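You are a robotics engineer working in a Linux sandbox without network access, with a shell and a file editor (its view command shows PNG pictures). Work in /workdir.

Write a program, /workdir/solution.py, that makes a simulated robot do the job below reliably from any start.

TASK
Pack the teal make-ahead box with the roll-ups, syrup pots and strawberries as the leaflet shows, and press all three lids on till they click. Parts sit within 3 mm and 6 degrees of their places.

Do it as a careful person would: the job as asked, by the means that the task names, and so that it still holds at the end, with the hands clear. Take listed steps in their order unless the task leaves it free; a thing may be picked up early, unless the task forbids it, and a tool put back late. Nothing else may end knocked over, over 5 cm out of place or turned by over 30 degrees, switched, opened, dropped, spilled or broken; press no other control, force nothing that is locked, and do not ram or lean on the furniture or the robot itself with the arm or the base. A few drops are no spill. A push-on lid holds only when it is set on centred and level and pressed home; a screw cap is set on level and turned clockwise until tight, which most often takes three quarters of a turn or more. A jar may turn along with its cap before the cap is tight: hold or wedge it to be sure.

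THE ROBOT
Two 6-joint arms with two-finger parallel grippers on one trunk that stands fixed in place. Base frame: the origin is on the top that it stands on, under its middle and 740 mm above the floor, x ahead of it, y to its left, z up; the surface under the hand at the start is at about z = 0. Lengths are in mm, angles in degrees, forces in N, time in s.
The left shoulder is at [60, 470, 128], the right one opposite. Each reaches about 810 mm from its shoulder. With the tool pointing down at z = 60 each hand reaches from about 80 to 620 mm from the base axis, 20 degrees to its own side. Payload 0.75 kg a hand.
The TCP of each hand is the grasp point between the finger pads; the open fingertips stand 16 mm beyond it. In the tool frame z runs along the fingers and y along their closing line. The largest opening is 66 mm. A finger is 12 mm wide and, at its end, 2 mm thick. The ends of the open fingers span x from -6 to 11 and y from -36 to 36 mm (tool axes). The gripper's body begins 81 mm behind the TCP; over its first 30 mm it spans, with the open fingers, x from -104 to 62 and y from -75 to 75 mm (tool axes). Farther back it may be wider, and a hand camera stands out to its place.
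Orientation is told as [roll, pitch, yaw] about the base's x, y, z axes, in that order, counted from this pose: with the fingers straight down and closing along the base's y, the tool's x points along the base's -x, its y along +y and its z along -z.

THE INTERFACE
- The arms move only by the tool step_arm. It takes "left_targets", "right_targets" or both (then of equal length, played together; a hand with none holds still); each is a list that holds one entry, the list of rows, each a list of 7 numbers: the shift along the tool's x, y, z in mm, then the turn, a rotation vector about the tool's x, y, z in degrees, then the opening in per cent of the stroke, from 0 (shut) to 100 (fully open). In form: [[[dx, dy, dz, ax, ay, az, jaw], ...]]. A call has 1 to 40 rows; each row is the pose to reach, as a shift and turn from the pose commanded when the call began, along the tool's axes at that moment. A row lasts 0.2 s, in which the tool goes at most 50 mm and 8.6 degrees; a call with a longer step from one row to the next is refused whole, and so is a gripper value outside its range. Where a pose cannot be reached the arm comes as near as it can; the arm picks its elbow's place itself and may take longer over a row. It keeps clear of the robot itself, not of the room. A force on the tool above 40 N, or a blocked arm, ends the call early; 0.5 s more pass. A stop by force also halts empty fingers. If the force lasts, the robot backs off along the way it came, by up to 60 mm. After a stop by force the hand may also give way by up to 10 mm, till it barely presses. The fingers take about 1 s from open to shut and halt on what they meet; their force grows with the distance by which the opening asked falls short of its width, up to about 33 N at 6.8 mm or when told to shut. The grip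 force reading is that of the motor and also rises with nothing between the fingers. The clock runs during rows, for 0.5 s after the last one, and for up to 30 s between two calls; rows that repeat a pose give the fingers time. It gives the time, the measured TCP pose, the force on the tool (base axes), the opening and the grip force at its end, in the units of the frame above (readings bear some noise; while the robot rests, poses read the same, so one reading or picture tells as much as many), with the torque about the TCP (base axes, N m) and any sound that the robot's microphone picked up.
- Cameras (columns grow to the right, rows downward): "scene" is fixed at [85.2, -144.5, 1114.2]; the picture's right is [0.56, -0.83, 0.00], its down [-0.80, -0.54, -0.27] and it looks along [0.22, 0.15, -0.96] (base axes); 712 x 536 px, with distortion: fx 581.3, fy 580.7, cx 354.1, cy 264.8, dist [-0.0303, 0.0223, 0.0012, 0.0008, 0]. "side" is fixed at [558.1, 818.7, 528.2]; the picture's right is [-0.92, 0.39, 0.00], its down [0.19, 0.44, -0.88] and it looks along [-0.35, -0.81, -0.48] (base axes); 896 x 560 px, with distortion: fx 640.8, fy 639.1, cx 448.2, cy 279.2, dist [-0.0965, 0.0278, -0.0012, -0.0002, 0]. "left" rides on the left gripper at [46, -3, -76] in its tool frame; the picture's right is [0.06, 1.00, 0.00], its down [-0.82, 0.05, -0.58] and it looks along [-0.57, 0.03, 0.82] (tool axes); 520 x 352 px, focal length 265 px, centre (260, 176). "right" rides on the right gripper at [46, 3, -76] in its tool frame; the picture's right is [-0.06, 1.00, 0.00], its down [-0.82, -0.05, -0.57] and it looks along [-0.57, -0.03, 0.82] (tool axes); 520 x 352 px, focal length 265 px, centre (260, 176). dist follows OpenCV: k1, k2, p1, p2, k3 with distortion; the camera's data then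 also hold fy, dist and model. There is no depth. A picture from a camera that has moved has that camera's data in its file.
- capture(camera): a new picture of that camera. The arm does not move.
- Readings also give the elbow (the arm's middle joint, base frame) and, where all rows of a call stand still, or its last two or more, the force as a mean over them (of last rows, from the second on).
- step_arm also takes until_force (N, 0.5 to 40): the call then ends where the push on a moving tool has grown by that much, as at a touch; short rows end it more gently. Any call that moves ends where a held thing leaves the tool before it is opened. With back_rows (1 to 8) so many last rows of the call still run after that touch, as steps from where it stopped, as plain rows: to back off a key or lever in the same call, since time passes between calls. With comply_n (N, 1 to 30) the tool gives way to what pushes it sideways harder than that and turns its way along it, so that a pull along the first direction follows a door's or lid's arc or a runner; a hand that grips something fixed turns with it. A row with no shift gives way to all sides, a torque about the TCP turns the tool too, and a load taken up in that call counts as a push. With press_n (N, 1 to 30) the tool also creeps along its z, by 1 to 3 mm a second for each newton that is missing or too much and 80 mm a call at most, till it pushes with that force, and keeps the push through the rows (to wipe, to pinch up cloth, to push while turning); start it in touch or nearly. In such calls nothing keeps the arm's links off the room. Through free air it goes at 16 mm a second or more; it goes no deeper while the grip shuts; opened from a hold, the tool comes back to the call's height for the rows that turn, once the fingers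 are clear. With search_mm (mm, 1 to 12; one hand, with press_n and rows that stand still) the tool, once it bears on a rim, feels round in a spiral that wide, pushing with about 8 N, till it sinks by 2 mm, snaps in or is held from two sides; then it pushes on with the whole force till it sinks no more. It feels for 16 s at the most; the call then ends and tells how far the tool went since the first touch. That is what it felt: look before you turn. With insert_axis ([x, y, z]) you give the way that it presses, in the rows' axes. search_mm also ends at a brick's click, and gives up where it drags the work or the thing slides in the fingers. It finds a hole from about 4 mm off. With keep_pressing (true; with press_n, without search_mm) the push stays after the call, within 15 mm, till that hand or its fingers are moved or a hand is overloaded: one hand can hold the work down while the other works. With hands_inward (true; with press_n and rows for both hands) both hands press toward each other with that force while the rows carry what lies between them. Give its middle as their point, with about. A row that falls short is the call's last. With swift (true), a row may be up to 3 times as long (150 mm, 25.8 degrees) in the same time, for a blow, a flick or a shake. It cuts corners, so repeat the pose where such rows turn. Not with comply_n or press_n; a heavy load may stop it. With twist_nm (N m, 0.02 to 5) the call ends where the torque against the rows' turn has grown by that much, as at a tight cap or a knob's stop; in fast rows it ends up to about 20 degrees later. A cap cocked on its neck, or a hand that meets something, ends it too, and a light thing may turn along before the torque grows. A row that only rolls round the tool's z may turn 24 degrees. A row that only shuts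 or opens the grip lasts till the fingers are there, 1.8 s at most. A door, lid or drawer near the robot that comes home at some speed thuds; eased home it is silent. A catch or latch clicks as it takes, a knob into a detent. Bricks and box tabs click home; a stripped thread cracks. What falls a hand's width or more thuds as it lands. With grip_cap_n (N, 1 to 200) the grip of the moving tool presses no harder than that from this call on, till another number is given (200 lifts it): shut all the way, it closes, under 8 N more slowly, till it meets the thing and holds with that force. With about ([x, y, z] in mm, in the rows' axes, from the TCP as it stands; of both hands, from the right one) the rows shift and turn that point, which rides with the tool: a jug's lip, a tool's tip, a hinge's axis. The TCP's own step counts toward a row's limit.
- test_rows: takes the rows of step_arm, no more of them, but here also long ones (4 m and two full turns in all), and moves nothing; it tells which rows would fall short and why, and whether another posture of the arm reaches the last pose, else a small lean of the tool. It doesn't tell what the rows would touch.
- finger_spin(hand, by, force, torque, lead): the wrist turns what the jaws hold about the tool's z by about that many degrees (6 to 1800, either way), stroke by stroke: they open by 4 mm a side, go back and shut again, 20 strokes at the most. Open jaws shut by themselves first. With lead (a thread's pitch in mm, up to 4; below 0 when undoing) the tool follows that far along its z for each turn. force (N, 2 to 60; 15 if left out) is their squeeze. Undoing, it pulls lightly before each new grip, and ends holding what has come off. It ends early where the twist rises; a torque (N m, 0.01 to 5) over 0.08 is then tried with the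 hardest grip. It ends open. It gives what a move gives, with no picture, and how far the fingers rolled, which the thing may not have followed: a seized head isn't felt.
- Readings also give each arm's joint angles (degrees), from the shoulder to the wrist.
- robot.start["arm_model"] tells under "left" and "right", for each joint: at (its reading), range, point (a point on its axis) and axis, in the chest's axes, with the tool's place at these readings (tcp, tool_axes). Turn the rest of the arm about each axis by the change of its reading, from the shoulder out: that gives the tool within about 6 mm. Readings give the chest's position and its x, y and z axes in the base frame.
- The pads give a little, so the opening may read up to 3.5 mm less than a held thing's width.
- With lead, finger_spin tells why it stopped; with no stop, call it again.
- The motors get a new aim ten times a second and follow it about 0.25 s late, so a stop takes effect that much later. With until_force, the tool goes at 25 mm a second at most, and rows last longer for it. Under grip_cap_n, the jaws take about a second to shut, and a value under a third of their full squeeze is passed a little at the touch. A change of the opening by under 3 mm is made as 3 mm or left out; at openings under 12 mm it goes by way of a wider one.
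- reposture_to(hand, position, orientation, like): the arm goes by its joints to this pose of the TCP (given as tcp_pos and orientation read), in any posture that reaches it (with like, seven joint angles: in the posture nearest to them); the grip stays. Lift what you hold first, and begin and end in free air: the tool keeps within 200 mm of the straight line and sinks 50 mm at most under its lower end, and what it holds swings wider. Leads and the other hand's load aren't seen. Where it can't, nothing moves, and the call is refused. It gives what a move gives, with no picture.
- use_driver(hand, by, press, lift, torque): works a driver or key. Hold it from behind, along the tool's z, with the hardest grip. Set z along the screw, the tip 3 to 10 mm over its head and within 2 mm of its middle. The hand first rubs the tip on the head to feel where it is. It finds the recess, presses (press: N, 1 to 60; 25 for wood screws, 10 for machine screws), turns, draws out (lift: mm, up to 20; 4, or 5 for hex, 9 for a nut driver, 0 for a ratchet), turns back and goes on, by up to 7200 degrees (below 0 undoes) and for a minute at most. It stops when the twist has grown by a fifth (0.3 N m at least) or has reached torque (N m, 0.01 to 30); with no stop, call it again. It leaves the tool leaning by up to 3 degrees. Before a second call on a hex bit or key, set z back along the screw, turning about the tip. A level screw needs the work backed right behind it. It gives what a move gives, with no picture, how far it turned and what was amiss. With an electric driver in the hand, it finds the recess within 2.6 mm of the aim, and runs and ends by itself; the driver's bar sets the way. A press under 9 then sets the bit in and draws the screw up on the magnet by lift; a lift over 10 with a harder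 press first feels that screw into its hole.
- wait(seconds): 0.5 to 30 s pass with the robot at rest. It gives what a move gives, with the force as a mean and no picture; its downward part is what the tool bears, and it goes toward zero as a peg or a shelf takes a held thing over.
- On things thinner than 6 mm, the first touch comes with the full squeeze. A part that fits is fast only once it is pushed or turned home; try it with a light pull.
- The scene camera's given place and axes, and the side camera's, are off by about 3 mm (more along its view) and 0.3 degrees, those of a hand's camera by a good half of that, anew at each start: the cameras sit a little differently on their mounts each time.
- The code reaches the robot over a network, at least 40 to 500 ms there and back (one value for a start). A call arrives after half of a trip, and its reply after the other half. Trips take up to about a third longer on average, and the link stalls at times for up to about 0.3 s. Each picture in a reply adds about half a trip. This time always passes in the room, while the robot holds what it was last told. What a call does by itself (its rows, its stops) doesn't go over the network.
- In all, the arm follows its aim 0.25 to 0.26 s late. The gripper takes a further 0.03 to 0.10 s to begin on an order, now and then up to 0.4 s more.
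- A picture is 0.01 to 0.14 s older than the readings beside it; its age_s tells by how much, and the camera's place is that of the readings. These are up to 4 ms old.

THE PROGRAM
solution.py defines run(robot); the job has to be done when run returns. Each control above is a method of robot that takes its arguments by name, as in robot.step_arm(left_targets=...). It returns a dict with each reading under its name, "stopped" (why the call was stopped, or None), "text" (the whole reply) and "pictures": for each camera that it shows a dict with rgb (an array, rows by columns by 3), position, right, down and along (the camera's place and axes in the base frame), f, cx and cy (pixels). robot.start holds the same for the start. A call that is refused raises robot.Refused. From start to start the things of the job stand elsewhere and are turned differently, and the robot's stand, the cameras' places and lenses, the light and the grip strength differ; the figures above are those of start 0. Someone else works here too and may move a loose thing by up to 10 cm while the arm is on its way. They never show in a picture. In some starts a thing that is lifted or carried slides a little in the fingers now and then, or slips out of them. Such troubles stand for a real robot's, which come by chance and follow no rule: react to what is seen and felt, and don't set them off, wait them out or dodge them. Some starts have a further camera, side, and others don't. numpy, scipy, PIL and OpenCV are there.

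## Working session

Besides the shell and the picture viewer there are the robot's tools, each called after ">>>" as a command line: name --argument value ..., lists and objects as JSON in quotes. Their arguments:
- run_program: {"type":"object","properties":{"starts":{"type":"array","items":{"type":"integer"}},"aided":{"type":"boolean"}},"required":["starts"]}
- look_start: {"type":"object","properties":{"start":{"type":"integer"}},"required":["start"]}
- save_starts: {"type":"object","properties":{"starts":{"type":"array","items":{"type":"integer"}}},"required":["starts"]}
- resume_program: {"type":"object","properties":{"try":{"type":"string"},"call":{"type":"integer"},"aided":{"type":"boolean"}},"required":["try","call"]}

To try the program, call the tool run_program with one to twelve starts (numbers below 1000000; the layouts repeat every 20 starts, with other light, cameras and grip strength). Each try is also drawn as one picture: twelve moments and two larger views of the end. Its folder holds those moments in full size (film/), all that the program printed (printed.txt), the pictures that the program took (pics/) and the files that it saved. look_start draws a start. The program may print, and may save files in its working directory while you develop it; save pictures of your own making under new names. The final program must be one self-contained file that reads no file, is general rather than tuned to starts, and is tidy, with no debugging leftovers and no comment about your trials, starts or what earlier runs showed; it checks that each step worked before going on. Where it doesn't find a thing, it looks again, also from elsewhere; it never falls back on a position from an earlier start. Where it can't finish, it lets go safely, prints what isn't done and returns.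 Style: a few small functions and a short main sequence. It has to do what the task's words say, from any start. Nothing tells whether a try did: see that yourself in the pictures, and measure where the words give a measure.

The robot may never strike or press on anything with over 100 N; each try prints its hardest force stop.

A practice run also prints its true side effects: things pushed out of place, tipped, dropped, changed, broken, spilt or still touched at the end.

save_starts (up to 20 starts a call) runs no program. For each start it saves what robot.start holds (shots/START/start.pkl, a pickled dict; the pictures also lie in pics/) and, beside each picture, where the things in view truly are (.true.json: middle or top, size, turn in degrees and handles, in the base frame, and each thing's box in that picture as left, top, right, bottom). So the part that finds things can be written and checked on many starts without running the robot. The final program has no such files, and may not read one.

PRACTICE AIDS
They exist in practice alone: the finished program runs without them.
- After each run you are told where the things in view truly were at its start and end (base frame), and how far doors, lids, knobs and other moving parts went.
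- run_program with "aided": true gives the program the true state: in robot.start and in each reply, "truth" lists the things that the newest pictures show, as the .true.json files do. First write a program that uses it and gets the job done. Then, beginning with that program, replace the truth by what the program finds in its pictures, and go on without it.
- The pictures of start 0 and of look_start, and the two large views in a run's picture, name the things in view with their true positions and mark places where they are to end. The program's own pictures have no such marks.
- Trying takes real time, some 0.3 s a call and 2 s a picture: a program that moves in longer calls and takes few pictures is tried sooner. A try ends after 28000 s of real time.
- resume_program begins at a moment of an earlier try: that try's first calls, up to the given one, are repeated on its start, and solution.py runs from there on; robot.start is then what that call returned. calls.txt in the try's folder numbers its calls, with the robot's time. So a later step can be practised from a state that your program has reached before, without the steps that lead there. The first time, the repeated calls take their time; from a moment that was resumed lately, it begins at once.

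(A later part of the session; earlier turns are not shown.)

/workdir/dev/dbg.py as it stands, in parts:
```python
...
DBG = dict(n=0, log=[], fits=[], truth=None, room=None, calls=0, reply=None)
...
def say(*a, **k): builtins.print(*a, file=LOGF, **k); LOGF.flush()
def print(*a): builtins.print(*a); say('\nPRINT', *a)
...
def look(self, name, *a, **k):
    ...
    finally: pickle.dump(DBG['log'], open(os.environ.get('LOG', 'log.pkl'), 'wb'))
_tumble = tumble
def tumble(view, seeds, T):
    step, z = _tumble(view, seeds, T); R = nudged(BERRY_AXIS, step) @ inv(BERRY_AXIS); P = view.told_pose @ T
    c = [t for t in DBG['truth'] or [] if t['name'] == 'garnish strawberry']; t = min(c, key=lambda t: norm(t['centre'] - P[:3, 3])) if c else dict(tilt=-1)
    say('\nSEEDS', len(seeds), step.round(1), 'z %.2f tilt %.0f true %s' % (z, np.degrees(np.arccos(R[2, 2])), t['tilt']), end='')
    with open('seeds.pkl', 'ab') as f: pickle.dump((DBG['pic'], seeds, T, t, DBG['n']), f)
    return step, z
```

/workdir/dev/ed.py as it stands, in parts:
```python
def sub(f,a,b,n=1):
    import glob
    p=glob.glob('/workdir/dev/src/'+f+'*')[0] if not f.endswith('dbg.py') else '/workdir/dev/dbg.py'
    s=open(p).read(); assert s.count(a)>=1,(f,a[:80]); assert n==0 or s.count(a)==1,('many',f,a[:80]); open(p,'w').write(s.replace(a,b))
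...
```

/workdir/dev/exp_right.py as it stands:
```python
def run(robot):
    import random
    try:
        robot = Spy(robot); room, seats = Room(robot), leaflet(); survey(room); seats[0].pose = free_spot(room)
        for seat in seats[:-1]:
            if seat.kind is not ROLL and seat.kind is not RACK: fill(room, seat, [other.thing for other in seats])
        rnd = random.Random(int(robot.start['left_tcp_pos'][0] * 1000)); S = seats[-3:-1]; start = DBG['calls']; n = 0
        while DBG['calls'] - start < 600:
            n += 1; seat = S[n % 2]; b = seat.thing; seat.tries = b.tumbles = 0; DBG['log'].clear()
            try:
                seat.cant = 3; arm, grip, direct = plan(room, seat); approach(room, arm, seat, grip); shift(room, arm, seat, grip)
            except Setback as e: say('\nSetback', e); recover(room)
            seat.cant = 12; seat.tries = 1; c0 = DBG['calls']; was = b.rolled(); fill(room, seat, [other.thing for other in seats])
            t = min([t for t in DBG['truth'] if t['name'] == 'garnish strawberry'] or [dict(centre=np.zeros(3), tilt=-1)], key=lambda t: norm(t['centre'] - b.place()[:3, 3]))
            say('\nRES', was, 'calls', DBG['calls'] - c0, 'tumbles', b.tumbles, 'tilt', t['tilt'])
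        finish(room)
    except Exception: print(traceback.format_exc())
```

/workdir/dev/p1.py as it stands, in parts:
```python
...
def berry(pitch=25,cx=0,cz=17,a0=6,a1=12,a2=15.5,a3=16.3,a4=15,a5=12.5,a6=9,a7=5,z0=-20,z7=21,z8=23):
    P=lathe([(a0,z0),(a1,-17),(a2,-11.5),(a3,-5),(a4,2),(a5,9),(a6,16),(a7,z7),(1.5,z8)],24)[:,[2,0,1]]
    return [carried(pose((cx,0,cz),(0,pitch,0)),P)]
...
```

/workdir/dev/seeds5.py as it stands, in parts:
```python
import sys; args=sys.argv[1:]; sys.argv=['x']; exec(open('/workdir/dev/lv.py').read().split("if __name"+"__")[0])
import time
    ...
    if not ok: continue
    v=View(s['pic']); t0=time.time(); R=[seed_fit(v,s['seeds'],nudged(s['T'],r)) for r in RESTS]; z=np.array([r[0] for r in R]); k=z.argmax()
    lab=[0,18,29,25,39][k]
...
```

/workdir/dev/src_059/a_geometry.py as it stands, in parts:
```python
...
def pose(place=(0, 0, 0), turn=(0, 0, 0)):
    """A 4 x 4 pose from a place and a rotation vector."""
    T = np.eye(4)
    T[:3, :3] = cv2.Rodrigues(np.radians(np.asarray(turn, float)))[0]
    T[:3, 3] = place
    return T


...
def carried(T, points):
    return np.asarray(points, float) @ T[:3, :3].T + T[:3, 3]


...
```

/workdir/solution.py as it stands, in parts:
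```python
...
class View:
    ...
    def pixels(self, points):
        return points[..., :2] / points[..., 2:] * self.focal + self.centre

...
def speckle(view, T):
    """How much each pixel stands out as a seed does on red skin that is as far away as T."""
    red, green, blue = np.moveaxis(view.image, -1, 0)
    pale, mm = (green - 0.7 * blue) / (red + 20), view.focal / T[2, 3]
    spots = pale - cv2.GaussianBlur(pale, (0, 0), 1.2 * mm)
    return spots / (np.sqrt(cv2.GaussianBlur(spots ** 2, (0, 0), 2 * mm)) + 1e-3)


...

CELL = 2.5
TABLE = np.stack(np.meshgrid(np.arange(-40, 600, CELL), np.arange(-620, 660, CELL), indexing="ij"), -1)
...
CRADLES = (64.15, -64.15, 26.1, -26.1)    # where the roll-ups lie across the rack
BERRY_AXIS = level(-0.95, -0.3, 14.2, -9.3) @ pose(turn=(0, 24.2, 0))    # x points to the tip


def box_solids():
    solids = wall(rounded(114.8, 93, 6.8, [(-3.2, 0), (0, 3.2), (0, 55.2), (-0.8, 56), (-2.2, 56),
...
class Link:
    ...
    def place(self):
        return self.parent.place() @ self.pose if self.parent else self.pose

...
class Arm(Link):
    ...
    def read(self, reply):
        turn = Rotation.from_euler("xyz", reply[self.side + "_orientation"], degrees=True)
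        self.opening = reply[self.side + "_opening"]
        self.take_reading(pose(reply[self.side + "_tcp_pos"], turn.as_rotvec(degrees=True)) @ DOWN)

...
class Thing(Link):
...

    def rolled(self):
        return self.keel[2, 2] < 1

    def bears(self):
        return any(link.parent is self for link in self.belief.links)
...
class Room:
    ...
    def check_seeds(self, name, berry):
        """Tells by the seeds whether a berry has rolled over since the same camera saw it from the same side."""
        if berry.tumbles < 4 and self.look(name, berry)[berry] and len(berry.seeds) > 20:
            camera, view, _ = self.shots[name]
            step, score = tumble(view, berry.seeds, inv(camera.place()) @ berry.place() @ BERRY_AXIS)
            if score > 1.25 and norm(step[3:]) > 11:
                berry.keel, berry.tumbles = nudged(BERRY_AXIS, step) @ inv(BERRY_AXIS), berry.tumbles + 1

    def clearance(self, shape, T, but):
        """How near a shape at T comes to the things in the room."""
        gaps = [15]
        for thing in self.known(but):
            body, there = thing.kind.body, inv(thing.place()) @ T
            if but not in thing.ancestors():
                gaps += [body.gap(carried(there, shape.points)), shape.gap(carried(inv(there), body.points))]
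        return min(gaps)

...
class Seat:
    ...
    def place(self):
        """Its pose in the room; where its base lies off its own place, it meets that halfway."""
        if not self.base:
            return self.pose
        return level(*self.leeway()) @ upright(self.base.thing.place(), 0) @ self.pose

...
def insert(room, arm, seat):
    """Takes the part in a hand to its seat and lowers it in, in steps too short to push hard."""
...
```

```bash
cd /workdir && sed -i "s/v=View(s\['pic'\])/v=View({**s['pic'],'rgb':cv2.imdecode(s['pic']['rgb'],1)[:,:,::-1]})/" dev/seeds5.py && python3 dev/seeds5.py
```

```text
181 116 l 1 prev 0 true 0 -> 0 [1.79 0.48 0.79 1.29 0.85] [ 0.5  0.1 -0.1 -0.2 -0.2  3. ]  0.21s
181 130 l 1 prev 0 true 0 -> 0 [1.94 0.27 0.56 1.33 0.89] [ 0.1 -0.2 -0.1 -0.6 -0.3  1.4]  0.20s
181 140 r 1 prev 0 true 18 -> 18 [0.56 1.63 1.33 0.69 0.96] [ 0.3 -0.1 -0.2 -2.9  0.5 -5.7]  0.21s
181 146 l 0 prev 18 true 0 -> 0 [1.54 0.62 0.71 0.87 0.73] [ 0.6 -0.1 -0.   0.2  0.6 -5.8]  0.23s
181 157 l 1 prev 0 true 0 -> 0 [2.   0.43 0.67 1.43 0.9 ] [-0.  -0.2  0.1  0.8  0.5  0.3]  0.19s
181 167 r 1 prev 0 true 0 -> 0 [1.72 0.52 0.68 1.05 0.57] [ 0.3 -0.3  0.1  1.2  0.2 -0.8]  0.22s
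181 177 r 1 prev 0 true 18 -> 18 [0.48 1.54 1.18 0.68 0.88] [ 0.3  0.1 -0.1  0.1  0.1 -2.1]  0.22s
181 183 l 0 prev 18 true 0 -> 0 [1.48 0.56 0.65 1.06 0.76] [ 0.5 -0.3  0.   1.   0.  -4.8]  0.22s
181 194 l 1 prev 0 true 0 -> 0 [1.99 0.47 0.65 1.31 0.94] [ 0.2 -0.4  0.2 -0.4 -0.2  0.1]  0.19s
181 204 r 1 prev 0 true 0 -> 0 [1.75 0.53 0.82 0.93 0.63] [-0.2 -0.1  0.1 -0.1  0.3  0.8]  0.22s
181 214 r 1 prev 0 true 18 -> 18 [0.47 1.51 1.01 0.6  0.77] [ 0.2 -0.2  0.2  0.   1.1 -6.3]  0.22s
181 269 r 1 prev 0 true 18 -> 18 [0.47 1.71 1.42 0.58 0.85] [-0.1  0.3  0.1 -0.9 -0.6 -2. ]  0.22s
181 275 l 0 prev 18 true 0 -> 0 [1.71 0.54 0.75 1.25 0.93] [-0.1 -0.1 -0.2  0.  -1.7 -2.8]  0.23s
181 286 l 1 prev 0 true 0 -> 0 [1.66 0.42 0.76 1.07 0.57] [ 0.3 -0.2 -0.2 -1.8  0.4  2.5]  0.23s
181 358 r 1 prev 0 true 18 -> 18 [0.37 1.64 1.15 0.52 0.68] [-0.1 -0.1 -0.   0.7 -0.2 -8.3]  0.20s
182 139 l 1 prev 0 true 0 -> 0 [1.48 0.43 0.5  1.07 0.6 ] [ 0.  -0.2  0.2  1.   0.6  0.3]  0.23s
182 153 l 1 prev 0 true 0 -> 0 [1.61 0.5  0.5  1.11 0.77] [ 0.  -0.2 -0.   0.8 -0.   0.9]  0.20s
182 163 l 1 prev 0 true 18 -> 18 [0.56 1.62 1.23 0.63 0.78] [-0.3 -0.1  0.3  0.6 -0.3  3.1]  0.21s
182 169 l 0 prev 18 true 0 -> 0 [1.11 0.42 0.35 0.69 0.44] [ 0.8 -0.5  0.3  2.7 -0.6 -1.3]  0.23s
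182 180 l 1 prev 0 true 0 -> 0 [1.48 0.36 0.5  1.   0.61] [ 0.1 -0.3  0.1  1.2  0.6  0.6]  0.21s
182 190 l 1 prev 0 true 0 -> 0 [1.93 0.47 0.59 1.28 0.85] [-0.1 -0.1 -0.1  0.5  1.1  0.5]  0.20s
182 200 l 1 prev 0 true 29 -> 29 [0.55 0.92 1.26 0.67 1.13] [-0.2 -0.3 -0.   1.4 -0.9 -0.3]  0.22s
182 268 l 1 prev 0 true 0 -> 0 [1.79 0.5  0.47 1.22 0.65] [ 0.1 -0.1 -0.2  0.9 -0.4  1.3]  0.23s
182 288 l 1 prev 0 true 0 -> 0 [1.78 0.39 0.55 1.18 0.56] [ 0.3 -0.3  0.   0.5 -0.3 -0.1]  0.21s
182 308 l 1 prev 0 true 18 -> 18 [0.53 1.53 1.22 0.58 0.71] [-0.7 -0.4 -0.   0.4 -2.2  1.8]  0.22s
182 314 l 0 prev 18 true 0 -> 0 [1.64 0.4  0.54 1.32 0.85] [ 0.2 -0.2  0.3  1.6 -1.8 -1.9]  0.21s
182 325 l 1 prev 0 true 0 -> 0 [1.52 0.44 0.54 1.11 0.69] [ 0.2 -0.2 -0.   0.4  1.3  1.5]  0.22s
182 345 l 1 prev 0 true 18 -> 18 [0.54 1.57 1.14 0.67 0.74] [-0.1 -0.2  0.1  0.5 -0.9  0.7]  0.22s
182 351 l 0 prev 18 true 0 -> 0 [1.61 0.52 0.62 1.18 0.75] [ 0.4 -0.1  0.3  1.8 -1.2 -2.2]  0.20s
182 362 l 1 prev 0 true 0 -> 0 [1.58 0.49 0.61 1.14 0.74] [ 0.4 -0.2  0.1  0.8  0.7 -0. ]  0.23s
182 382 l 1 prev 0 true 18 -> 18 [0.66 1.71 1.33 0.66 0.77] [-0.3  0.1  0.1  1.2  0.4  2.6]  0.22s
182 388 l 0 prev 18 true 0 -> 0 [1.64 0.42 0.59 1.05 0.79] [ 0.4 -0.1  0.1  1.5 -1.7 -0.8]  0.22s
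182 399 l 1 prev 0 true 0 -> 0 [1.52 0.38 0.5  1.12 0.66] [ 0.4 -0.3  0.   0.2  0.6  0.2]  0.23s
183 120 l 1 prev 0 true 0 -> 0 [1.67 0.54 0.76 1.05 0.81] [ 0.4 -0.1 -0.  -0.5 -0.7 -0.1]  0.23s
183 134 l 1 prev 0 true 0 -> 0 [1.7  0.5  0.45 1.2  0.65] [-0.2 -0.3 -0.   0.1 -0.8  1.2]  0.20s
183 144 r 1 prev 0 true 0 -> 0 [1.76 0.58 0.6  1.15 0.84] [ 0.  -0.   0.2  0.1 -0.4  0.7]  0.21s
183 154 r 1 prev 0 true 29 -> 29 [0.54 1.04 1.22 0.58 1.13] [ -0.2   0.   -0.2  -1.1   3.8 -10. ]  0.21s
183 216 r 1 prev 0 true 18 -> 18 [0.49 1.65 1.18 0.62 0.86] [ 0.1 -0.1 -0.2  0.1  0.1 -2. ]  0.22s
183 222 l 0 prev 18 true 0 -> 0 [1.13 0.27 0.3  0.78 0.6 ] [ 0.5 -0.3 -0.   0.6  0.1 -6. ]  0.26s
183 233 l 1 prev 0 true 0 -> 0 [1.62 0.46 0.52 1.17 0.68] [ 0.2 -0.5 -0.2  0.1 -0.1  1. ]  0.22s
183 253 r 1 prev 0 true 18 -> 18 [0.36 1.4  1.08 0.56 0.84] [ 0.2  0.1 -0.2 -0.9  0.3 -2.9]  0.21s
183 271 l 1 prev 18 true 29 -> 0 [1.16 0.62 0.67 0.93 0.29] [ 0.3 -0.2 -0.   1.7 -0.5  0.2] WRONG 0.24s
190 121 l 1 prev 0 true 0 -> 0 [1.84 0.35 0.51 1.38 0.87] [ 0.2 -0.  -0.1  0.5  0.5  2.1]  0.20s
190 135 l 1 prev 0 true 0 -> 0 [1.94 0.45 0.52 1.4  0.89] [ 0.  -0.  -0.1  0.5 -0.1  2.2]  0.19s
190 151 l 1 prev 0 true 0 -> 0 [1.61 0.2  0.35 1.15 0.64] [-0.1 -0.3  0.   1.2  0.5  0.9]  0.22s
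190 158 l 1 prev 0 true 0 -> 0 [1.53 0.3  0.32 0.9  0.44] [ 0.1 -0.3  0.2  1.   0.6  0.9]  0.22s
190 168 r 1 prev 0 true 18 -> 18 [0.4  1.53 0.95 0.48 0.71] [ 0.4 -0.6  0.   0.8  2.  -6.2]  0.23s
190 185 l 1 prev 0 true 0 -> 0 [1.86 0.38 0.58 1.33 0.87] [ 0.  -0.1  0.3 -1.1  0.7  2. ]  0.21s
190 195 r 1 prev 0 true 29 -> 29 [0.35 1.21 1.59 0.55 1.09] [ 0.8 -0.4 -0.1 -1.8  2.4 -6.5]  0.22s
```

```bash
cd /workdir && python3 - <<'E'
import sys; sys.path.insert(0,'/workdir/dev'); from ed import *
cut('b_','def tumble(view, seeds, T):','CELL = 2.5','''def seed_score(view, seeds, T):
    """How well known seeds can be laid on those in view, with a berry's axis near the pose T."""
    spots, random, steps = speckle(view, T), np.random.default_rng(0), np.zeros((2000, 6))
    leeway = np.array([0.7, 0.7, 0.5, 3, 3, 3.5])
    for spread in (1, 0.5, 0.25, 0.12):
        steps += spread * leeway * random.normal(size=steps.shape)
        ways = seeds @ (T[:3, :3] @ Rotation.from_rotvec(steps[:, 3:], degrees=True).as_matrix()).transpose(0, 2, 1)
        points = ways + carried(T, steps[:, None, :3])
        facing = np.clip(-(ways * points).sum(2) / norm(ways, axis=2) / norm(points, axis=2) - 0.35, 0, 0.3)
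        hits = cv2.remap(spots, view.pixels(points).astype(np.float32), None, cv2.INTER_LINEAR)
        scores = (hits * facing).sum(1) / (facing.sum(1) + 1) - 0.03 * norm(steps / leeway, axis=1) ** 2
        steps = np.repeat(steps[np.argsort(-scores)[:100]], 20, axis=0)
    return scores.max()


''')
sub('c_','''# x points to the tip
''','''# x points to the tip
BERRY_RESTS = [np.eye(4)] + [BERRY_AXIS @ pose((x, 0, 0), turn) @ inv(BERRY_AXIS) for x, turn in     # its flat sides
                             [(-0.7, (-8, -16, -4)), (-0.7, (-21, -20, -4)), (0, (26, 0, 0)), (0, (41, -3, 0))]]
''')
cut('f_','        if berry.tumbles < 4 and','    def clearance','''        if berry.tumbles < 3 and self.look(name, berry)[berry] and len(berry.seeds) > 20:
            camera, view, _ = self.shots[name]
            T = inv(camera.place()) @ berry.place()
            scores = [seed_score(view, berry.seeds, T @ rest @ BERRY_AXIS) for rest in BERRY_RESTS]
            if max(scores) > max(1.05, scores[0] + 0.2):
                berry.keel, berry.tumbles = BERRY_RESTS[np.argmax(scores)], berry.tumbles + 1

''')
sub('f_','''    def rolled(self):
        return self.keel[2, 2] < 1
''','''    def rolled(self):
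        """Whether it has rolled over and there is still hope of righting it."""
        return self.keel[2, 2] < 1 and len(self.tried) < 6
''')
sub('g_','cant=12','cant=11')
s=open('/workdir/dev/dbg.py').read()
s=s[:s.index('_tumble = tumble')]+'''_seed_score = seed_score
def seed_score(view, seeds, T):
    z = _seed_score(view, seeds, T); Z = DBG.setdefault('z', []); Z.append(z)
    if len(Z) == 1: DBG['T0'] = T
    if len(Z) == len(BERRY_RESTS):
        P = view.told_pose @ T
        c = [t for t in DBG['truth'] or [] if t['name'] == 'garnish strawberry']; t = min(c, key=lambda t: norm(t['centre'] - P[:3, 3])) if c else dict(tilt=-1)
        say('\\nSEEDS', len(seeds), np.round(Z, 2), 'says', (0, 18, 29, 25, 39)[np.argmax(Z)], 'true', t['tilt'], end=''); Z.clear()
        with open('seeds.pkl', 'ab') as f: pickle.dump((DBG['pic'], seeds, DBG['T0'], t, DBG['n']), f)
    return z
'''
open('/workdir/dev/dbg.py','w').write(s)
E
sed -i 's/seat.cant = 12/seat.cant = 11/; s/start < 600/start < 450/' dev/exp_right.py; dev/mk.sh; sed -n '/^def pose/,/^def /p;/^def nudged/,/^def /p' dev/src/a_geometry.py; cat dev/exp_right.py >> solution.py; python3 -c "
import sys; sys.path.insert(0,'/workdir'); import os; os.chdir('/tmp'); import solution as s, numpy as np
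print([round(float(np.degrees(np.arccos(R[2,2]))),1) for R in s.BERRY_RESTS], [R[:3,3].round(1) for R in s.BERRY_RESTS])"
```

```text
def pose(place=(0, 0, 0), turn=(0, 0, 0)):
    """A 4 x 4 pose from a place and a rotation vector."""
    T = np.eye(4)
    T[:3, :3] = cv2.Rodrigues(np.radians(np.asarray(turn, float)))[0]
    T[:3, 3] = place
    return T


def level(x=0, y=0, z=0, yaw=0):
def nudged(T, step):
    return T @ pose(step[:3], step[3:])


DOWN = pose(turn=(0, 180, 0))


def raised(T, height):
[0.0, 18.3, 28.8, 23.7, 37.4] [array([0., 0., 0.]), array([ 2.8, -2.7,  1.2]), array([ 3.5, -5.3,  2.2]), array([1.5, 5.3, 1.3]), array([3.3, 7.6, 3.1])]
```

>>> run_program --starts '[184,185,186]' --aided true

```text
start 184: the program ran to its end; ended at 1551 s after 942 calls; force stops 0; side effects: none; picture: runs/060_start184/film.png
truly, at the start (base frame, mm): make-ahead box middle [337.0, -18.0, 28.0], turned -92.0 degrees; long divider middle [283.0, -260.0, 27.0], turned -90.0 degrees; short divider middle [243.0, -225.0, 27.0], turned -90.0 degrees; roll-up rack middle [399.0, 349.0, 25.0], turned -87.0 degrees; french toast roll-up middle [484.0, 225.0, 22.0], turned -90.0 degrees; french toast roll-up middle [428.0, 225.0, 22.0], turned -90.0 degrees; french toast roll-up middle [372.0, 225.0, 22.0], turned -90.0 degrees; french toast roll-up middle [316.0, 225.0, 22.0], turned -90.0 degrees; syrup pot middle [269.0, 432.0, 21.0], turned 171.0 degrees; garnish strawberry middle [253.0, 260.0, 21.0], turned -90.0 degrees; syrup pot middle [260.0, 335.0, 21.0], turned -90.0 degrees; garnish strawberry middle [253.0, 185.0, 21.0], turned -90.0 degrees; syrup pot lid middle [109.0, -269.0, 5.0], turned -92.0 degrees; syrup pot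 lid middle [255.0, -425.0, 9.0], turned -90.0 degrees; make-ahead box lid middle [415.0, -315.0, 18.0], turned -90.0 degrees; make-ahead box leaflet middle [630.0, -10.0, 133.0], turned -90.0 degrees
truly, at the end (base frame, mm): make-ahead box middle [190.0, 3.0, 28.0], turned -91.0 degrees; long divider middle [190.0, -4.0, 27.0], turned -1.0 degrees; short divider middle [190.0, -57.0, 27.0], turned -90.0 degrees; roll-up rack middle [393.0, 354.0, 25.0], turned -84.0 degrees; french toast roll-up middle [484.0, 237.0, 22.0], turned -87.0 degrees; french toast roll-up middle [429.0, 232.0, 22.0], turned -87.0 degrees; french toast roll-up middle [373.0, 229.0, 22.0], turned -87.0 degrees; french toast roll-up middle [317.0, 226.0, 22.0], turned -87.0 degrees; syrup pot middle [144.0, -80.0, 21.0], turned 95.0 degrees; garnish strawberry middle [144.0, -33.0, 20.0], turned 0.0 degrees; syrup pot middle [237.0, -80.0, 21.0], turned -46.0 degrees; garnish strawberry middle [237.0, -35.0, 20.0], turned 3.0 degrees; syrup pot lid middle [237.0, -80.0, 35.0], turned -48.0 degrees; syrup pot lid middle [144.0, -79.0, 36.0], turned -15.0 degrees; make-ahead box lid middle [415.0, -315.0, 18.0], turned -90.0 degrees; box lid tray middle [365.0, -315.0, 8.0], turned -90.0 degrees
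Setback: the fingers do not get round the strawberry

start 185: the program ran to its end; ended at 1539 s after 893 calls; force stops 0; side effects: none; picture: runs/060_start185/film.png
truly, at the start (base frame, mm): make-ahead box middle [294.0, -12.0, 28.0], turned -5.0 degrees; long divider middle [283.0, -260.0, 27.0], turned -90.0 degrees; short divider middle [243.0, -225.0, 27.0], turned -90.0 degrees; roll-up rack middle [410.0, 380.0, 24.0], turned -90.0 degrees; french toast roll-up middle [485.0, 254.0, 22.0], turned 108.0 degrees; french toast roll-up middle [430.0, 225.0, 22.0], turned -90.0 degrees; french toast roll-up middle [374.0, 225.0, 22.0], turned -90.0 degrees; french toast roll-up middle [318.0, 225.0, 22.0], turned -90.0 degrees; syrup pot middle [260.0, 410.0, 21.0], turned -90.0 degrees; garnish strawberry middle [253.0, 260.0, 21.0], turned -90.0 degrees; syrup pot middle [260.0, 335.0, 21.0], turned -90.0 degrees; garnish strawberry middle [253.0, 185.0, 21.0], turned -90.0 degrees; syrup pot lid middle [112.0, -308.0, 5.0], turned -100.0 degrees; syrup pot lid middle [255.0, -425.0, 9.0], turned -90.0 degrees; make-ahead box lid middle [415.0, -315.0, 18.0], turned -90.0 degrees; roll-up tray middle [365.0, 295.0, 9.0], turned -90.0 degrees
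truly, at the end (base frame, mm): make-ahead box middle [197.0, 6.0, 28.0], turned -90.0 degrees; long divider middle [198.0, -2.0, 27.0], turned -1.0 degrees; short divider middle [197.0, -54.0, 27.0], turned -91.0 degrees; roll-up rack middle [410.0, 380.0, 24.0], turned -90.0 degrees; french toast roll-up middle [485.0, 254.0, 22.0], turned 107.0 degrees; french toast roll-up middle [430.0, 225.0, 22.0], turned -90.0 degrees; french toast roll-up middle [374.0, 225.0, 22.0], turned -90.0 degrees; french toast roll-up middle [318.0, 225.0, 22.0], turned -90.0 degrees; syrup pot middle [150.0, -76.0, 21.0], turned -120.0 degrees; garnish strawberry middle [152.0, -30.0, 20.0], turned 2.0 degrees; syrup pot middle [244.0, -76.0, 21.0], turned -42.0 degrees; garnish strawberry middle [245.0, -31.0, 20.0], turned 0.0 degrees; syrup pot lid middle [244.0, -76.0, 35.0], turned -53.0 degrees; syrup pot lid middle [150.0, -76.0, 36.0], turned -14.0 degrees; make-ahead box lid middle [415.0, -315.0, 18.0], turned -90.0 degrees; box lid tray middle [365.0, -315.0, 8.0], turned -90.0 degrees

start 186: the program ran to its end; ended at 1507 s after 829 calls; force stops 0; side effects: none; picture: runs/060_start186/film.png
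truly, at the start (base frame, mm): make-ahead box middle [367.0, -14.0, 28.0], turned -90.0 degrees; long divider middle [113.0, -264.0, 23.0], turned -69.0 degrees; short divider middle [243.0, -225.0, 27.0], turned -90.0 degrees; roll-up rack middle [391.0, 386.0, 24.0], turned -86.0 degrees; french toast roll-up middle [475.0, 236.0, 22.0], turned -86.0 degrees; french toast roll-up middle [419.0, 232.0, 22.0], turned -86.0 degrees; french toast roll-up middle [363.0, 229.0, 22.0], turned -86.0 degrees; french toast roll-up middle [307.0, 225.0, 22.0], turned -86.0 degrees; syrup pot middle [240.0, 407.0, 21.0], turned -86.0 degrees; garnish strawberry middle [242.0, 256.0, 21.0], turned -86.0 degrees; syrup pot middle [264.0, 330.0, 21.0], turned -148.0 degrees; garnish strawberry middle [247.0, 182.0, 21.0], turned -86.0 degrees; syrup pot lid middle [245.0, -345.0, 9.0], turned -90.0 degrees; syrup pot lid middle [272.0, -441.0, 9.0], turned -143.0 degrees; make-ahead box lid middle [415.0, -315.0, 18.0], turned -90.0 degrees; roll-up tray middle [352.0, 298.0, 9.0], turned -86.0 degrees
truly, at the end (base frame, mm): make-ahead box middle [197.0, 7.0, 28.0], turned -89.0 degrees; long divider middle [197.0, -2.0, 27.0], turned -179.0 degrees; short divider middle [198.0, -54.0, 27.0], turned -89.0 degrees; roll-up rack middle [391.0, 386.0, 24.0], turned -86.0 degrees; french toast roll-up middle [475.0, 236.0, 22.0], turned -86.0 degrees; french toast roll-up middle [419.0, 232.0, 22.0], turned -86.0 degrees; french toast roll-up middle [363.0, 229.0, 22.0], turned -86.0 degrees; french toast roll-up middle [307.0, 225.0, 22.0], turned -86.0 degrees; syrup pot middle [152.0, -77.0, 21.0], turned -87.0 degrees; garnish strawberry middle [152.0, -31.0, 20.0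], turned 5.0 degrees; syrup pot middle [245.0, -75.0, 21.0], turned -102.0 degrees; garnish strawberry middle [243.0, -27.0, 20.0], turned 1.0 degrees; syrup pot lid middle [245.0, -75.0, 35.0], turned -30.0 degrees; syrup pot lid middle [152.0, -77.0, 36.0], turned -85.0 degrees; make-ahead box lid middle [415.0, -315.0, 18.0], turned -90.0 degrees; box lid tray middle [365.0, -315.0, 8.0], turned -90.0 degrees
Setback: the fingers do not get round the strawberry
Setback: stopped in row 5 (left hand): the held thing left the tool; the commanded pose is now the measured one
```

```bash
cd /workdir; for s in 184 185 186; do echo == $s; grep -E "^(SEEDS|RES|PRINT|-- (shift) straw)" runs/060_start$s/trace.txt | cut -c1-100 | sed 's/^PRINT Setback: /  ! /; s/-- //; s/strawberry/b/g; s/^SEEDS [0-9]* //' | awk '/^RES/{print buf, $0; buf=""; next}{gsub(/\[.*\] /,""); buf=buf" | "$0}' ; done
```

```text
== 184
 | says 29 true 29 | says 0 true 0 | says 0 true 0 | says 18 true 18 | says 0 true 0 | says 0 true 0 | shift b right | says 0 true 0 | shift b right | says 0 true 0 RES False calls 22 tumbles 0 tilt 0
 | shift b right | says 0 true 0 RES False calls 6 tumbles 0 tilt 0
 | shift b right | says 0 true 0 RES False calls 5 tumbles 0 tilt 0
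 | shift b right | says 29 true 29 | says 0 true 0 | says 0 true 0 | shift b right | says 0 true 0 RES True calls 69 tumbles 1 tilt 0
 | shift b right | says 29 true 29 |   ! the fingers do not get round the b | says 0 true 0 | says 0 true 0 RES True calls 63 tumbles 1 tilt 0
 | shift b right | says 29 true 29 | says 0 true 0 | says 0 true 0 | shift b right | says 0 true 0 RES True calls 70 tumbles 1 tilt 0
 | shift b right | says 18 true 18 | says 0 true 0 | says 0 true 0 RES True calls 52 tumbles 1 tilt 0
 | shift b right | says 18 true 18 | says 0 true 0 | says 0 true 0 RES True calls 52 tumbles 1 tilt 0
== 185
 | says 0 true 0 | shift b right | says 0 true 0 | says 0 true 0 | shift b right | says 18 true 18 | says 0 true 0 | says 0 true 0 RES True calls 52 tumbles 1 tilt 0
 | shift b right | says 18 true 18 | says 0 true 0 | says 0 true 0 | shift b right | says 0 true 0 RES True calls 70 tumbles 1 tilt 0
 | shift b right | says 0 true 0 RES False calls 6 tumbles 0 tilt 0
 | shift b right | says 18 true 18 | says 0 true 0 | says 0 true 0 RES True calls 54 tumbles 1 tilt 0
 | shift b right | says 18 true 18 | says 0 true 0 | says 0 true 0 RES True calls 53 tumbles 1 tilt 0
 | shift b right | says 0 true 0 RES False calls 5 tumbles 0 tilt 0
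 | shift b right | says 18 true 18 | says 0 true 0 | says 0 true 0 RES True calls 52 tumbles 1 tilt 0
 | shift b right | says 0 true 0 RES False calls 5 tumbles 0 tilt 0
 | shift b right | says 18 true 18 | says 0 true 0 | says 0 true 0 RES True calls 52 tumbles 1 tilt 0
== 186
 | says 0 true 0 | says 0 true 0 | shift b right | says 18 true 18 | says 0 true 0 | says 0 true 0 RES True calls 54 tumbles 1 tilt 0
 | shift b right |   ! the fingers do not get round the b | says 0 true 29 | says 0 true 22 | shift b right | says 0 true 29 RES False calls 87 tumbles 0 tilt 29
 | shift b right | says 0 true 0 | shift b left |   ! stopped in row 5 (left hand): the held thing left the tool; the commanded pose is now | shift b right | says 39 true 29 | shift b right | says 0 true 29 | shift b right | says 0 true 18 RES False calls 81 tumbles 0 tilt 18
 | shift b right | says 0 true 29 RES False calls 5 tumbles 0 tilt 29
 | shift b right | says 18 true 29 | says 0 true 0 | says 0 true 0 RES True calls 55 tumbles 1 tilt 0
 | shift b right | says 0 true 29 RES False calls 5 tumbles 0 tilt 29
 | shift b right | says 0 true 0 | shift b right | says 0 true 0 | shift b right | says 0 true 0 RES False calls 43 tumbles 0 tilt 0
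```

```bash
cd /workdir && awk '/^RES/{n++} n==1' runs/060_start186/trace.txt | cut -c1-200 | head -60
```

```text
RES True calls 54 tumbles 1 tilt 0

-- approach strawberry right
  #435 t=805 l (312.7 157.6 208.5 | 70.1 tilt 32.0) o65.9 F[1.1, -1.9, 0.0] g0.0    miss [-2.   0.6 -2.5]
  #436 t=808 r (243.2 -66.7 138.9 | -86.7 tilt 0.2) o65.7 F[-1.7, -1.8, -1.3] g0.0    miss [0.4 2.2 0.7]
LOOK 165 #437 right 0.5s: box <0.86/0.78/2 0.89/0.80/0> ERR(-4.1 -3.4 0.0|-0.3); rack ERR(-0.2 -3.9 0.5|-0.8); pot lid ERR(-4.5 -3.9 1.1|0.0); pot lid ERR(-4.8 -2.5 1.3|0.0); strawberry ERR(-3.9 -2.8 
  #438 t=810 r (242.2 -32.2 94.3 | -86.6 tilt 0.2) o65.7 F[-2.0, -2.9, -0.4] g0.1    miss [ 1.4  1.8 -1.7]
LOOK 166 #439 right 0.4s: box <0.86/0.81/3 0.87/0.82/1> ERR(-4.1 -3.3 0.0|-0.3); pot lid ERR(-4.5 -3.8 1.1|0.0); pot lid ERR(-4.8 -2.5 1.3|0.0); strawberry ERR(-4.0 -2.8 0.1|0.8); long divider ERR(-3.
LOOK 167 #440 left 0.5s: box <0.84/0.80/2 0.84/0.81/1> ERR(-4.1 -3.4 0.1|-0.3); roll-up NO <0.18/0.18/1>; roll-up NO <0.18/0.18/1>; pot lid ERR(-4.5 -3.8 1.1|0.0); pot lid ERR(-4.8 -2.5 1.3|0.0); stra
-- shift strawberry right
-- grasp strawberry right
  #441 t=814 r (243.3 -30.9 94.2 | -86.8 tilt 0.2) o46.7 F[-0.6, -3.0, 0.1] g0.0   
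  #442 t=817 r (240.4 -33.7 58.0 | -86.3 tilt 0.2) o46.7 F[-0.1, 0.9, 1.3] g0.1 {'until_force': 15}   miss [-0.4  0.2 -0.2]
LOOK 168 #443 right 0.3s: box ERR(-4.1 -3.4 0.1|-0.4); pot lid ERR(-4.5 -3.9 1.1|0.0); pot lid ERR(-4.8 -2.5 1.3|0.0); strawberry ERR(-4.0 -2.9 0.1|0.7); long divider ERR(-3.5 -3.1 0.5|-0.4); short di
  #444 t=820 r (239.3 -34.7 30.9 | -86.0 tilt 0.4) o46.7 F[-0.5, 1.3, 1.3] g0.1 {'until_force': 15}   miss [-1.5 -0.7 -0.2]
  #445 t=822 r (237.8 -35.0 29.1 | -86.1 tilt 0.5) o40.5 F[-0.9, -0.1, 5.1] g4.6 {'grip_cap_n': 5}  
  #446 t=824 r (239.4 -34.6 37.5 | -90.3 tilt 3.2) o34.8 F[0.6, 2.6, 1.6] g4.8    miss [-2.3  1.2  5.2]
LOOK 169 #447 right 0.3s: box <1.00/0.70/1 1.00/0.79/1> ERR(-4.1 -3.6 0.1|-0.3); pot lid ERR(-4.5 -4.1 1.1|0.0); strawberry ERR(-4.0 -3.2 0.2|0.8); long divider ERR(-3.5 -3.3 0.5|-0.3); short divider 
LOOK 170 #448 left 0.4s: box <0.76/0.79/0 0.76/0.79/0> ERR(-4.2 -3.6 0.1|-0.3); roll-up NO <0.17/0.17/1>; roll-up NO <0.22/0.22/0>; pot lid ERR(-4.5 -4.1 1.1|0.0); pot lid ERR(-4.8 -2.8 1.4|0.0); stra
  #449 t=827 r (239.6 -35.2 68.4 | -90.3 tilt 3.4) o15.6 F[-1.4, 0.5, -1.7] g0.1  stopped in row 3 (right hand): the held thing left the tool; the commanded pose is now the measured one ['stopped in r
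Setback stopped in row 3 (right hand): the held thing left the tool; the commanded pose is now the measured one

-- recover
  #450 t=829 r (240.7 -35.1 68.4 | -90.5 tilt 3.4) o25.1 F[0.2, -1.4, -0.2] g0.0   
  #451 t=830 r (241.7 -32.6 90.4 | -90.6 tilt 4.6) o25.1 F[0.5, 0.5, -1.4] g0.1    miss [0.9 3.3 9. ]
  #452 t=833 r (240.7 -40.7 160.4 | -90.8 tilt 4.5) o25.1 F[-0.2, 0.3, -1.0] g0.0   
-- fill strawberry
  #453 t=835 r (205.3 -134.6 216.6 | -112.3 tilt 7.1) o65.9 F[1.2, 2.8, 0.5] g0.1    miss [ 2.9 -1.3 -1.4]
LOOK 171 #454 right 3.6s: box ERR(-4.3 -3.6 0.0|-0.2); rack ?? <0.48/0.45/2>; roll-up ERR(-1.6 -4.9 -0.7|-0.8); roll-up ERR(-1.9 -3.9 0.2|-0.8); roll-up NO <0.02/0.02/0>; roll-up NO <0.03/0.03/0>; pot
  #455 t=841 r (274.3 -137.9 226.3 | -72.7 tilt 6.9) o65.9 F[-1.0, -1.9, -1.3] g0.1    miss [ 1.6 -0.5  1.8]
LOOK 172 #456 right 3.4s: box ERR(-4.2 -3.6 0.0|-0.2); rack ERR(-0.2 -3.9 0.5|-0.8); pot lid ERR(-4.5 -4.0 1.1|0.0); pot lid ERR(-4.8 -2.9 1.4|0.0); strawberry ERR(-4.0 -3.2 0.2|0.9); long divider ERR
-- approach strawberry left
  #457 t=856 r (315.5 -231.9 210.5 | -70.0 tilt 32.0) o65.9 F[2.9, 1.5, 0.8] g0.0    miss [ 0.3 -1.5 -1.2]
  #458 t=864 l (234.6 -33.0 138.1 | -102.9 tilt 0.3) o65.9 F[-2.4, 5.1, -0.9] g0.1    miss [-1.2 -1.4 -1.3]
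LOOK 173 #459 left 0.5s: box <0.97/0.91/4 0.97/0.92/0> ERR(-4.0 -3.4 0.1|-0.3); rack ERR(-0.2 -3.9 0.5|-0.8); roll-up ERR(-1.6 -4.9 -0.8|-0.8); roll-up ERR(-1.9 -4.0 0.1|-0.8); pot lid ERR(-4.3 -3.9 1
  #460 t=867 l (236.0 -32.4 95.5 | -108.0 tilt 0.1) o65.9 F[0.4, -0.5, 2.8] g0.0    miss [-0.2 -1.6 -0.5]
LOOK 174 #461 left 0.4s: box <0.94/0.86/1 0.95/0.88/0> ERR(-4.0 -3.4 0.1|-0.3); roll-up ERR(-1.6 -4.9 -0.9|-0.8); roll-up ERR(-1.8 -4.0 0.1|-0.8); pot lid ERR(-4.3 -3.9 1.1|0.0); strawberry ERR(-3.8 -
LOOK 175 #462 right 0.6s: box <0.54/0.51/1 0.54/0.51/0> ERR(-3.9 -3.4 0.1|-0.3); rack ERR(-0.2 -3.9 0.5|-0.8); roll-up NO <0.03/0.03/0>; pot lid ERR(-4.3 -3.9 1.1|0.0); pot lid ERR(-4.6 -2.6 1.4|0.0);
CHECK strawberry False offset [ 4.55  1.53 11.83] tries 1 rel [-2.5  3.8  1.5 -0.  -0.  11.8] TRUE in box (31.0 42.0 4.3 | 99.0 tilt 0.0) 29
-- grasp strawberry left
  #463 t=871 l (236.0 -31.5 94.2 | -107.8 tilt 0.0) o45.6 F[-0.6, 1.9, 0.4] g0.0   
  #464 t=873 l (237.0 -30.8 58.3 | -108.3 tilt 0.1) o45.6 F[0.0, -1.4, 0.5] g0.1 {'until_force': 15}   miss [ 0.6  0.1 -1.1]
LOOK 176 #465 left 0.3s: box ERR(-3.9 -3.5 0.1|-0.3); pot lid ERR(-4.2 -4.0 1.1|0.0); strawberry ERR(-3.8 -3.1 0.3|0.8); long divider ERR(-3.2 -3.2 0.5|-0.3); short divider ERR(-4.3 -4.3 0.7|-0.5); st
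  #466 t=876 l (236.3 -34.7 37.8 | -108.6 tilt 1.4) o45.2 F[0.7, -5.7, 6.7] g0.1 {'until_force': 15}   miss [-0.1 -3.6  5.3]
PRINT Setback: the fingers do not get round the strawberry

-- recover
  #467 t=878 l (233.4 -27.9 80.5 | -109.0 tilt 2.2) o45.6 F[0.7, -0.1, -1.6] g0.0   
  #468 t=881 l (234.2 -29.2 155.0 | -109.4 tilt 1.6) o45.6 F[-1.0, 1.7, -1.9] g0.1   
-- approach strawberry left
  #469 t=897 l (232.6 -1.6 135.8 | 100.9 tilt 0.8) o65.5 F[1.6, -3.8, 0.6] g0.1    miss [-0.6  0.2 -3.5]
LOOK 177 #470 left 0.5s: box <0.71/0.66/8 0.89/0.79/1> d[-3.3 -2.  -0.  -0.   0.  -0.3] ERR(-3.5 -2.9 0.0|-0.2); box lid ERR(-5.1 -4.1 -0.3|-1.1); roll-up NO <0.16/0.16/0>; pot lid ERR(-4.6 -4.2 1.0|0
  #471 t=900 l (239.7 -30.1 95.8 | 90.2 tilt 0.2) o65.5 F[-1.4, 3.3, -0.7] g0.1    miss [ 0.9  0.4 -0.2]
LOOK 178 #472 left 0.5s: box <0.97/0.85/1 0.97/0.86/1> ERR(-3.7 -2.5 0.1|-0.1); roll-up NO <0.20/0.20/0>; pot lid ERR(-4.6 -3.7 1.1|0.0); strawberry ERR(-4.3 -2.2 0.2|0.1); short divider ERR(-4.8 -3.3
LOOK 179 #473 right 0.6s: box <0.62/0.57/2 0.62/0.57/1> ERR(-3.5 -2.4 0.1|-0.1); rack ERR(-0.3 -3.9 0.5|-0.8); roll-up NO <0.02/0.02/0>; pot lid ERR(-4.3 -3.7 1.0|0.0); pot lid ERR(-4.7 -2.8 1.4|0.0);
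CHECK strawberry False offset [5.06 1.55 1.37] tries 1 rel [-2.   4.6  1.5  0.  -0.1 -1.4] TRUE in box (30.0 43.0 4.3 | 101.0 tilt 0.0) 29
-- grasp strawberry left
  #474 t=904 l (240.4 -31.3 95.5 | 90.2 tilt 0.2) o46.5 F[-0.1, 3.8, 0.0] g0.0   
  #475 t=906 l (238.7 -28.9 61.3 | 88.9 tilt 0.1) o46.5 F[0.0, -0.2, 1.5] g0.1 {'until_force': 15}   miss [0.3 1.1 1.9]
LOOK 180 #476 left 0.3s: box ERR(-3.6 -2.2 0.1|-0.0); pot lid ERR(-4.4 -3.4 1.1|0.0); strawberry ERR(-4.2 -2.0 0.2|0.1); short divider ERR(-4.6 -3.1 0.7|-0.2); strawberry <0.89/0.89/2 0.92/0.92/2> ERR
```

```bash
cd /workdir && cp -r dev/src dev/src_060 && cat dev/src/a_geometry.py dev/src/d_belief.py
```

```text
"""Packs the make-ahead box as its leaflet shows and presses the three lids on.

The scene camera finds the things; the hand cameras measure them by matching
outlines of known shapes. The same pictures calibrate the arms, whose motor
readings are some degrees off. Lengths are in mm, angles in degrees.
"""
from collections import namedtuple
from contextlib import suppress
from dataclasses import dataclass
from functools import cached_property, lru_cache
from itertools import chain, islice, product

import cv2
import numpy as np
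from numpy.linalg import inv, norm
from scipy import ndimage
from scipy.linalg import block_diag
from scipy.signal import fftconvolve
from scipy.spatial import ConvexHull
from scipy.spatial.transform import Rotation


# ---------------------------------------------------------------- geometry

def pose(place=(0, 0, 0), turn=(0, 0, 0)):
    """A 4 x 4 pose from a place and a rotation vector."""
    T = np.eye(4)
    T[:3, :3] = cv2.Rodrigues(np.radians(np.asarray(turn, float)))[0]
    T[:3, 3] = place
    return T


def level(x=0, y=0, z=0, yaw=0):
    return pose((x, y, z), (0, 0, yaw))


def twist(T):
    """The place and the rotation vector of a pose, as six numbers."""
    return np.r_[T[:3, 3], Rotation.from_matrix(T[:3, :3]).as_rotvec(degrees=True)]


def nudged(T, step):
    return T @ pose(step[:3], step[3:])


DOWN = pose(turn=(0, 180, 0))


def raised(T, height):
    return level(z=height) @ T


def adjoint(T):
    """Turns small steps of the frame T into steps of the frame that T is told in."""
    R = T[:3, :3]
    return np.block([[R, np.radians(np.cross(T[:3, 3], R, axisb=0, axisc=0))], [0 * R, R]])


def heading(T):
    return np.degrees(np.arctan2(T[1, 0], T[0, 0]))


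def upright(T, z=None):
    """The level pose with the same place and heading, or else at this height."""
    return level(T[0, 3], T[1, 3], T[2, 3] if z is None else z, heading(T))


def apart(A, B):
    """The distance between two poses, seen from above."""
    return norm(A[:2, 3] - B[:2, 3])


def wrap(angle, period=360):
    return (angle + period / 2) % period - period / 2


def carried(T, points):
    return np.asarray(points, float) @ T[:3, :3].T + T[:3, 3]


def variances(*spreads):
    return np.diag(np.square(np.array(spreads, float)))


def block(xs, ys, zs):
    return np.array([(x, y, z) for x in xs for y in ys for z in zs], float)


def lathe(profile, sides=32):
    """The corners of a round solid from its (radius, height) profile."""
    a = np.arange(sides) * 2 * np.pi / sides
    return np.vstack([np.c_[r * np.cos(a), r * np.sin(a), np.full(sides, z)] for r, z in profile])


def rounded(x, y, radius, profile, steps=3):
    """Copies of an (outset, height) profile round a rectangle with round corners."""
    out, z = np.array(profile, float).T
    loop = []
    for k, (sx, sy) in enumerate([(1, 1), (-1, 1), (-1, -1), (1, -1)]):
        for a in (k + np.linspace(0, 1, steps + 1)) * np.pi / 2:
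            loop.append(np.c_[sx * (x - radius) + (radius + out) * np.cos(a),
                              sy * (y - radius) + (radius + out) * np.sin(a), z])
    return loop


def wall(loop):
    """The convex pieces between neighbouring profiles of a closed loop."""
    return [np.r_[a, b] for a, b in zip(loop, loop[1:] + loop[:1]) if norm(a - b) > 1e-6]


class Shape:
    """A union of convex solids, with sample points along its edges."""

    def __init__(self, solids, spacing=3.0):
        hulls = [ConvexHull(points) for points in solids]
        self.corners = [h.points[h.vertices] for h in hulls]
        self.planes = [np.unique(h.equations.round(5), axis=0) for h in hulls]
        every = np.vstack(self.corners)
        self.bounds = block(*zip(every.min(0), every.max(0)))
        samples = []
        for k, hull in enumerate(hulls):
            rows = self._edge_samples(hull, spacing)
            for planes in self.planes[:k] + self.planes[k + 1:]:
                rows = rows[(rows[:, :3] @ planes[:, :3].T + planes[:, 3]).max(1) > 0.02]
            samples.append(rows)
        samples = np.vstack(samples)
        self.points, self.along, self.face_a, self.face_b = np.split(samples[:, :12], 4, axis=1)
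        self.length, self.broad_a, self.broad_b = samples[:, 12], samples[:, 13] > 20, samples[:, 14] > 20
        self.sharp = (self.face_a * self.face_b).sum(1) < 0.6

    @staticmethod
    def _edge_samples(hull, spacing):
        rows, normals = [], hull.equations[:, :3]
        for i, triangle in enumerate(hull.simplices):
            for corner, j in enumerate(hull.neighbors[i]):
                if j > i and normals[i] @ normals[j] < 0.9999:
                    a, b = hull.points[np.delete(triangle, corner)]
                    size = norm(b - a)
                    n = max(1, round(size / spacing))
                    breadths = norm(np.cross(hull.points[hull.simplices[[i, j]]] - a, b - a), axis=2).max(1) / size
                    rows += [[*(a + (b - a) * (m + 0.5) / n), *(b - a) / size,
                              *normals[i], *normals[j], size / n, *breadths] for m in range(n)]
        return np.array(rows)

    @staticmethod
    def _near(seen, rays, grow):
        """Which rays pass through the rectangle round these points of a camera's frame."""
        if seen[:, 2].min() < 5:
            return np.full(len(rays), seen[:, 2].max() > 5)
        flat, margin = seen[:, :2] / seen[:, 2:], (2 * abs(grow) + 0.1) / seen[:, 2].min()
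        return ((rays[:, :2] > flat.min(0) - margin) & (rays[:, :2] < flat.max(0) + margin)).all(1)

    def depth(self, T, rays, grow=0.0):
        """How deep the rays (x, y, 1) of a camera go before they meet the shape at T."""
        depth, back = np.full(len(rays), np.inf), inv(T)
        if not self._near(carried(T, self.bounds), rays, grow).any():
            return depth
        origin, ways = back[:3, 3], rays @ back[:3, :3].T
        for corners, planes in zip(self.corners, self.planes):
            near = self._near(carried(T, corners), rays, grow)
            if near.any():
                slope = ways[near] @ planes[:, :3].T + 1e-12
                t = -(planes[:, :3] @ origin + planes[:, 3] - grow) / slope
                enter, leave = np.where(slope < 0, t, 0).max(1), np.where(slope > 0, t, np.inf).min(1)
                depth[near] = np.minimum(depth[near], np.where(enter < leave, enter, np.inf))
        return depth

    def gap(self, points):
        """About how far the nearest of these points is from the shape, up to 15; negative inside."""
        low, high = self.bounds[0] - 15, self.bounds[-1] + 15
        points = points[((points > low) & (points < high)).all(1)]
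        return min((points @ planes[:, :3].T + planes[:, 3]).max(1).min(initial=15) for planes in self.planes)


# ---------------------------------------------------------------- what is where

class Belief:
    """A Kalman filter over the poses of cameras and things and the errors of the arms."""

    def __init__(self):
        self.links, self.doubt = [], np.zeros((0, 0))

    def add(self, link, doubt):
        self.links.append(link)
        self.doubt = block_diag(self.doubt, doubt)
        return slice(len(self.doubt) - len(doubt), len(self.doubt))

    def between(self, camera, thing):
        """The thing's pose in the camera, its slopes in the filter's state, and its covariance."""
        place = thing.place()
        J = thing.slopes(place) - camera.slopes(place)
        T = inv(camera.place()) @ place
        shake = adjoint(inv(T)) @ variances(0.2, 0.2, 0.3, 0.05, 0.05, 0.05) @ adjoint(inv(T)).T
        misfit = variances(*[norm(T[:3, 3]) / 1200] * 3, 0.1, 0.1, 0.1)
        misfit[:3, :3] += np.outer(inv(T)[:3, 3], inv(T)[:3, 3]) * thing.vague ** 2
        return T, J, J @ self.doubt @ J.T + shake + misfit

    def update(self, camera, thing, fit):
        so_far = np.zeros(len(self.doubt))
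        for _ in range(3):
            T, J, spread = self.between(camera, thing)
            gain = self.doubt @ J.T @ inv(np.eye(6) + fit.information @ spread)
            total = gain @ (fit.information @ (twist(inv(T) @ fit.pose) + J @ so_far) + fit.pull)
            for link in self.links:
                link.correct((total - so_far)[link.span])
            so_far = total
        self.doubt -= gain @ fit.information @ J @ self.doubt
        self.doubt = (self.doubt + self.doubt.T) / 2


class Link:
    """A frame with an uncertain pose, fixed in the room or riding on a parent link."""

    def __init__(self, belief, T, doubt, parent=None, vague=0):
        self.belief, self.pose, self.parent, self.vague = belief, T, parent, vague
        self.span = belief.add(self, doubt)

    def place(self):
        return self.parent.place() @ self.pose if self.parent else self.pose

    def ancestors(self):
        return [self.parent, *self.parent.ancestors()] if self.parent else []

    def own_slopes(self):
        return np.eye(6)

    def slopes(self, frame):
        """How a frame that rides on this link moves with the filter's state."""
        J = self.parent.slopes(frame) if self.parent else np.zeros((6, len(self.belief.doubt)))
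        J[:, self.span] = adjoint(inv(frame) @ self.place()) @ self.own_slopes()
        return J

    def correct(self, step):
        self.pose = nudged(self.pose, step)

    def loosen(self, doubt):
        self.belief.doubt[self.span, self.span] += doubt

    def restart(self, T, doubt, parent=None):
        self.pose, self.parent = T, parent
        self.belief.doubt[self.span] = self.belief.doubt[:, self.span] = 0
        self.loosen(doubt)
```

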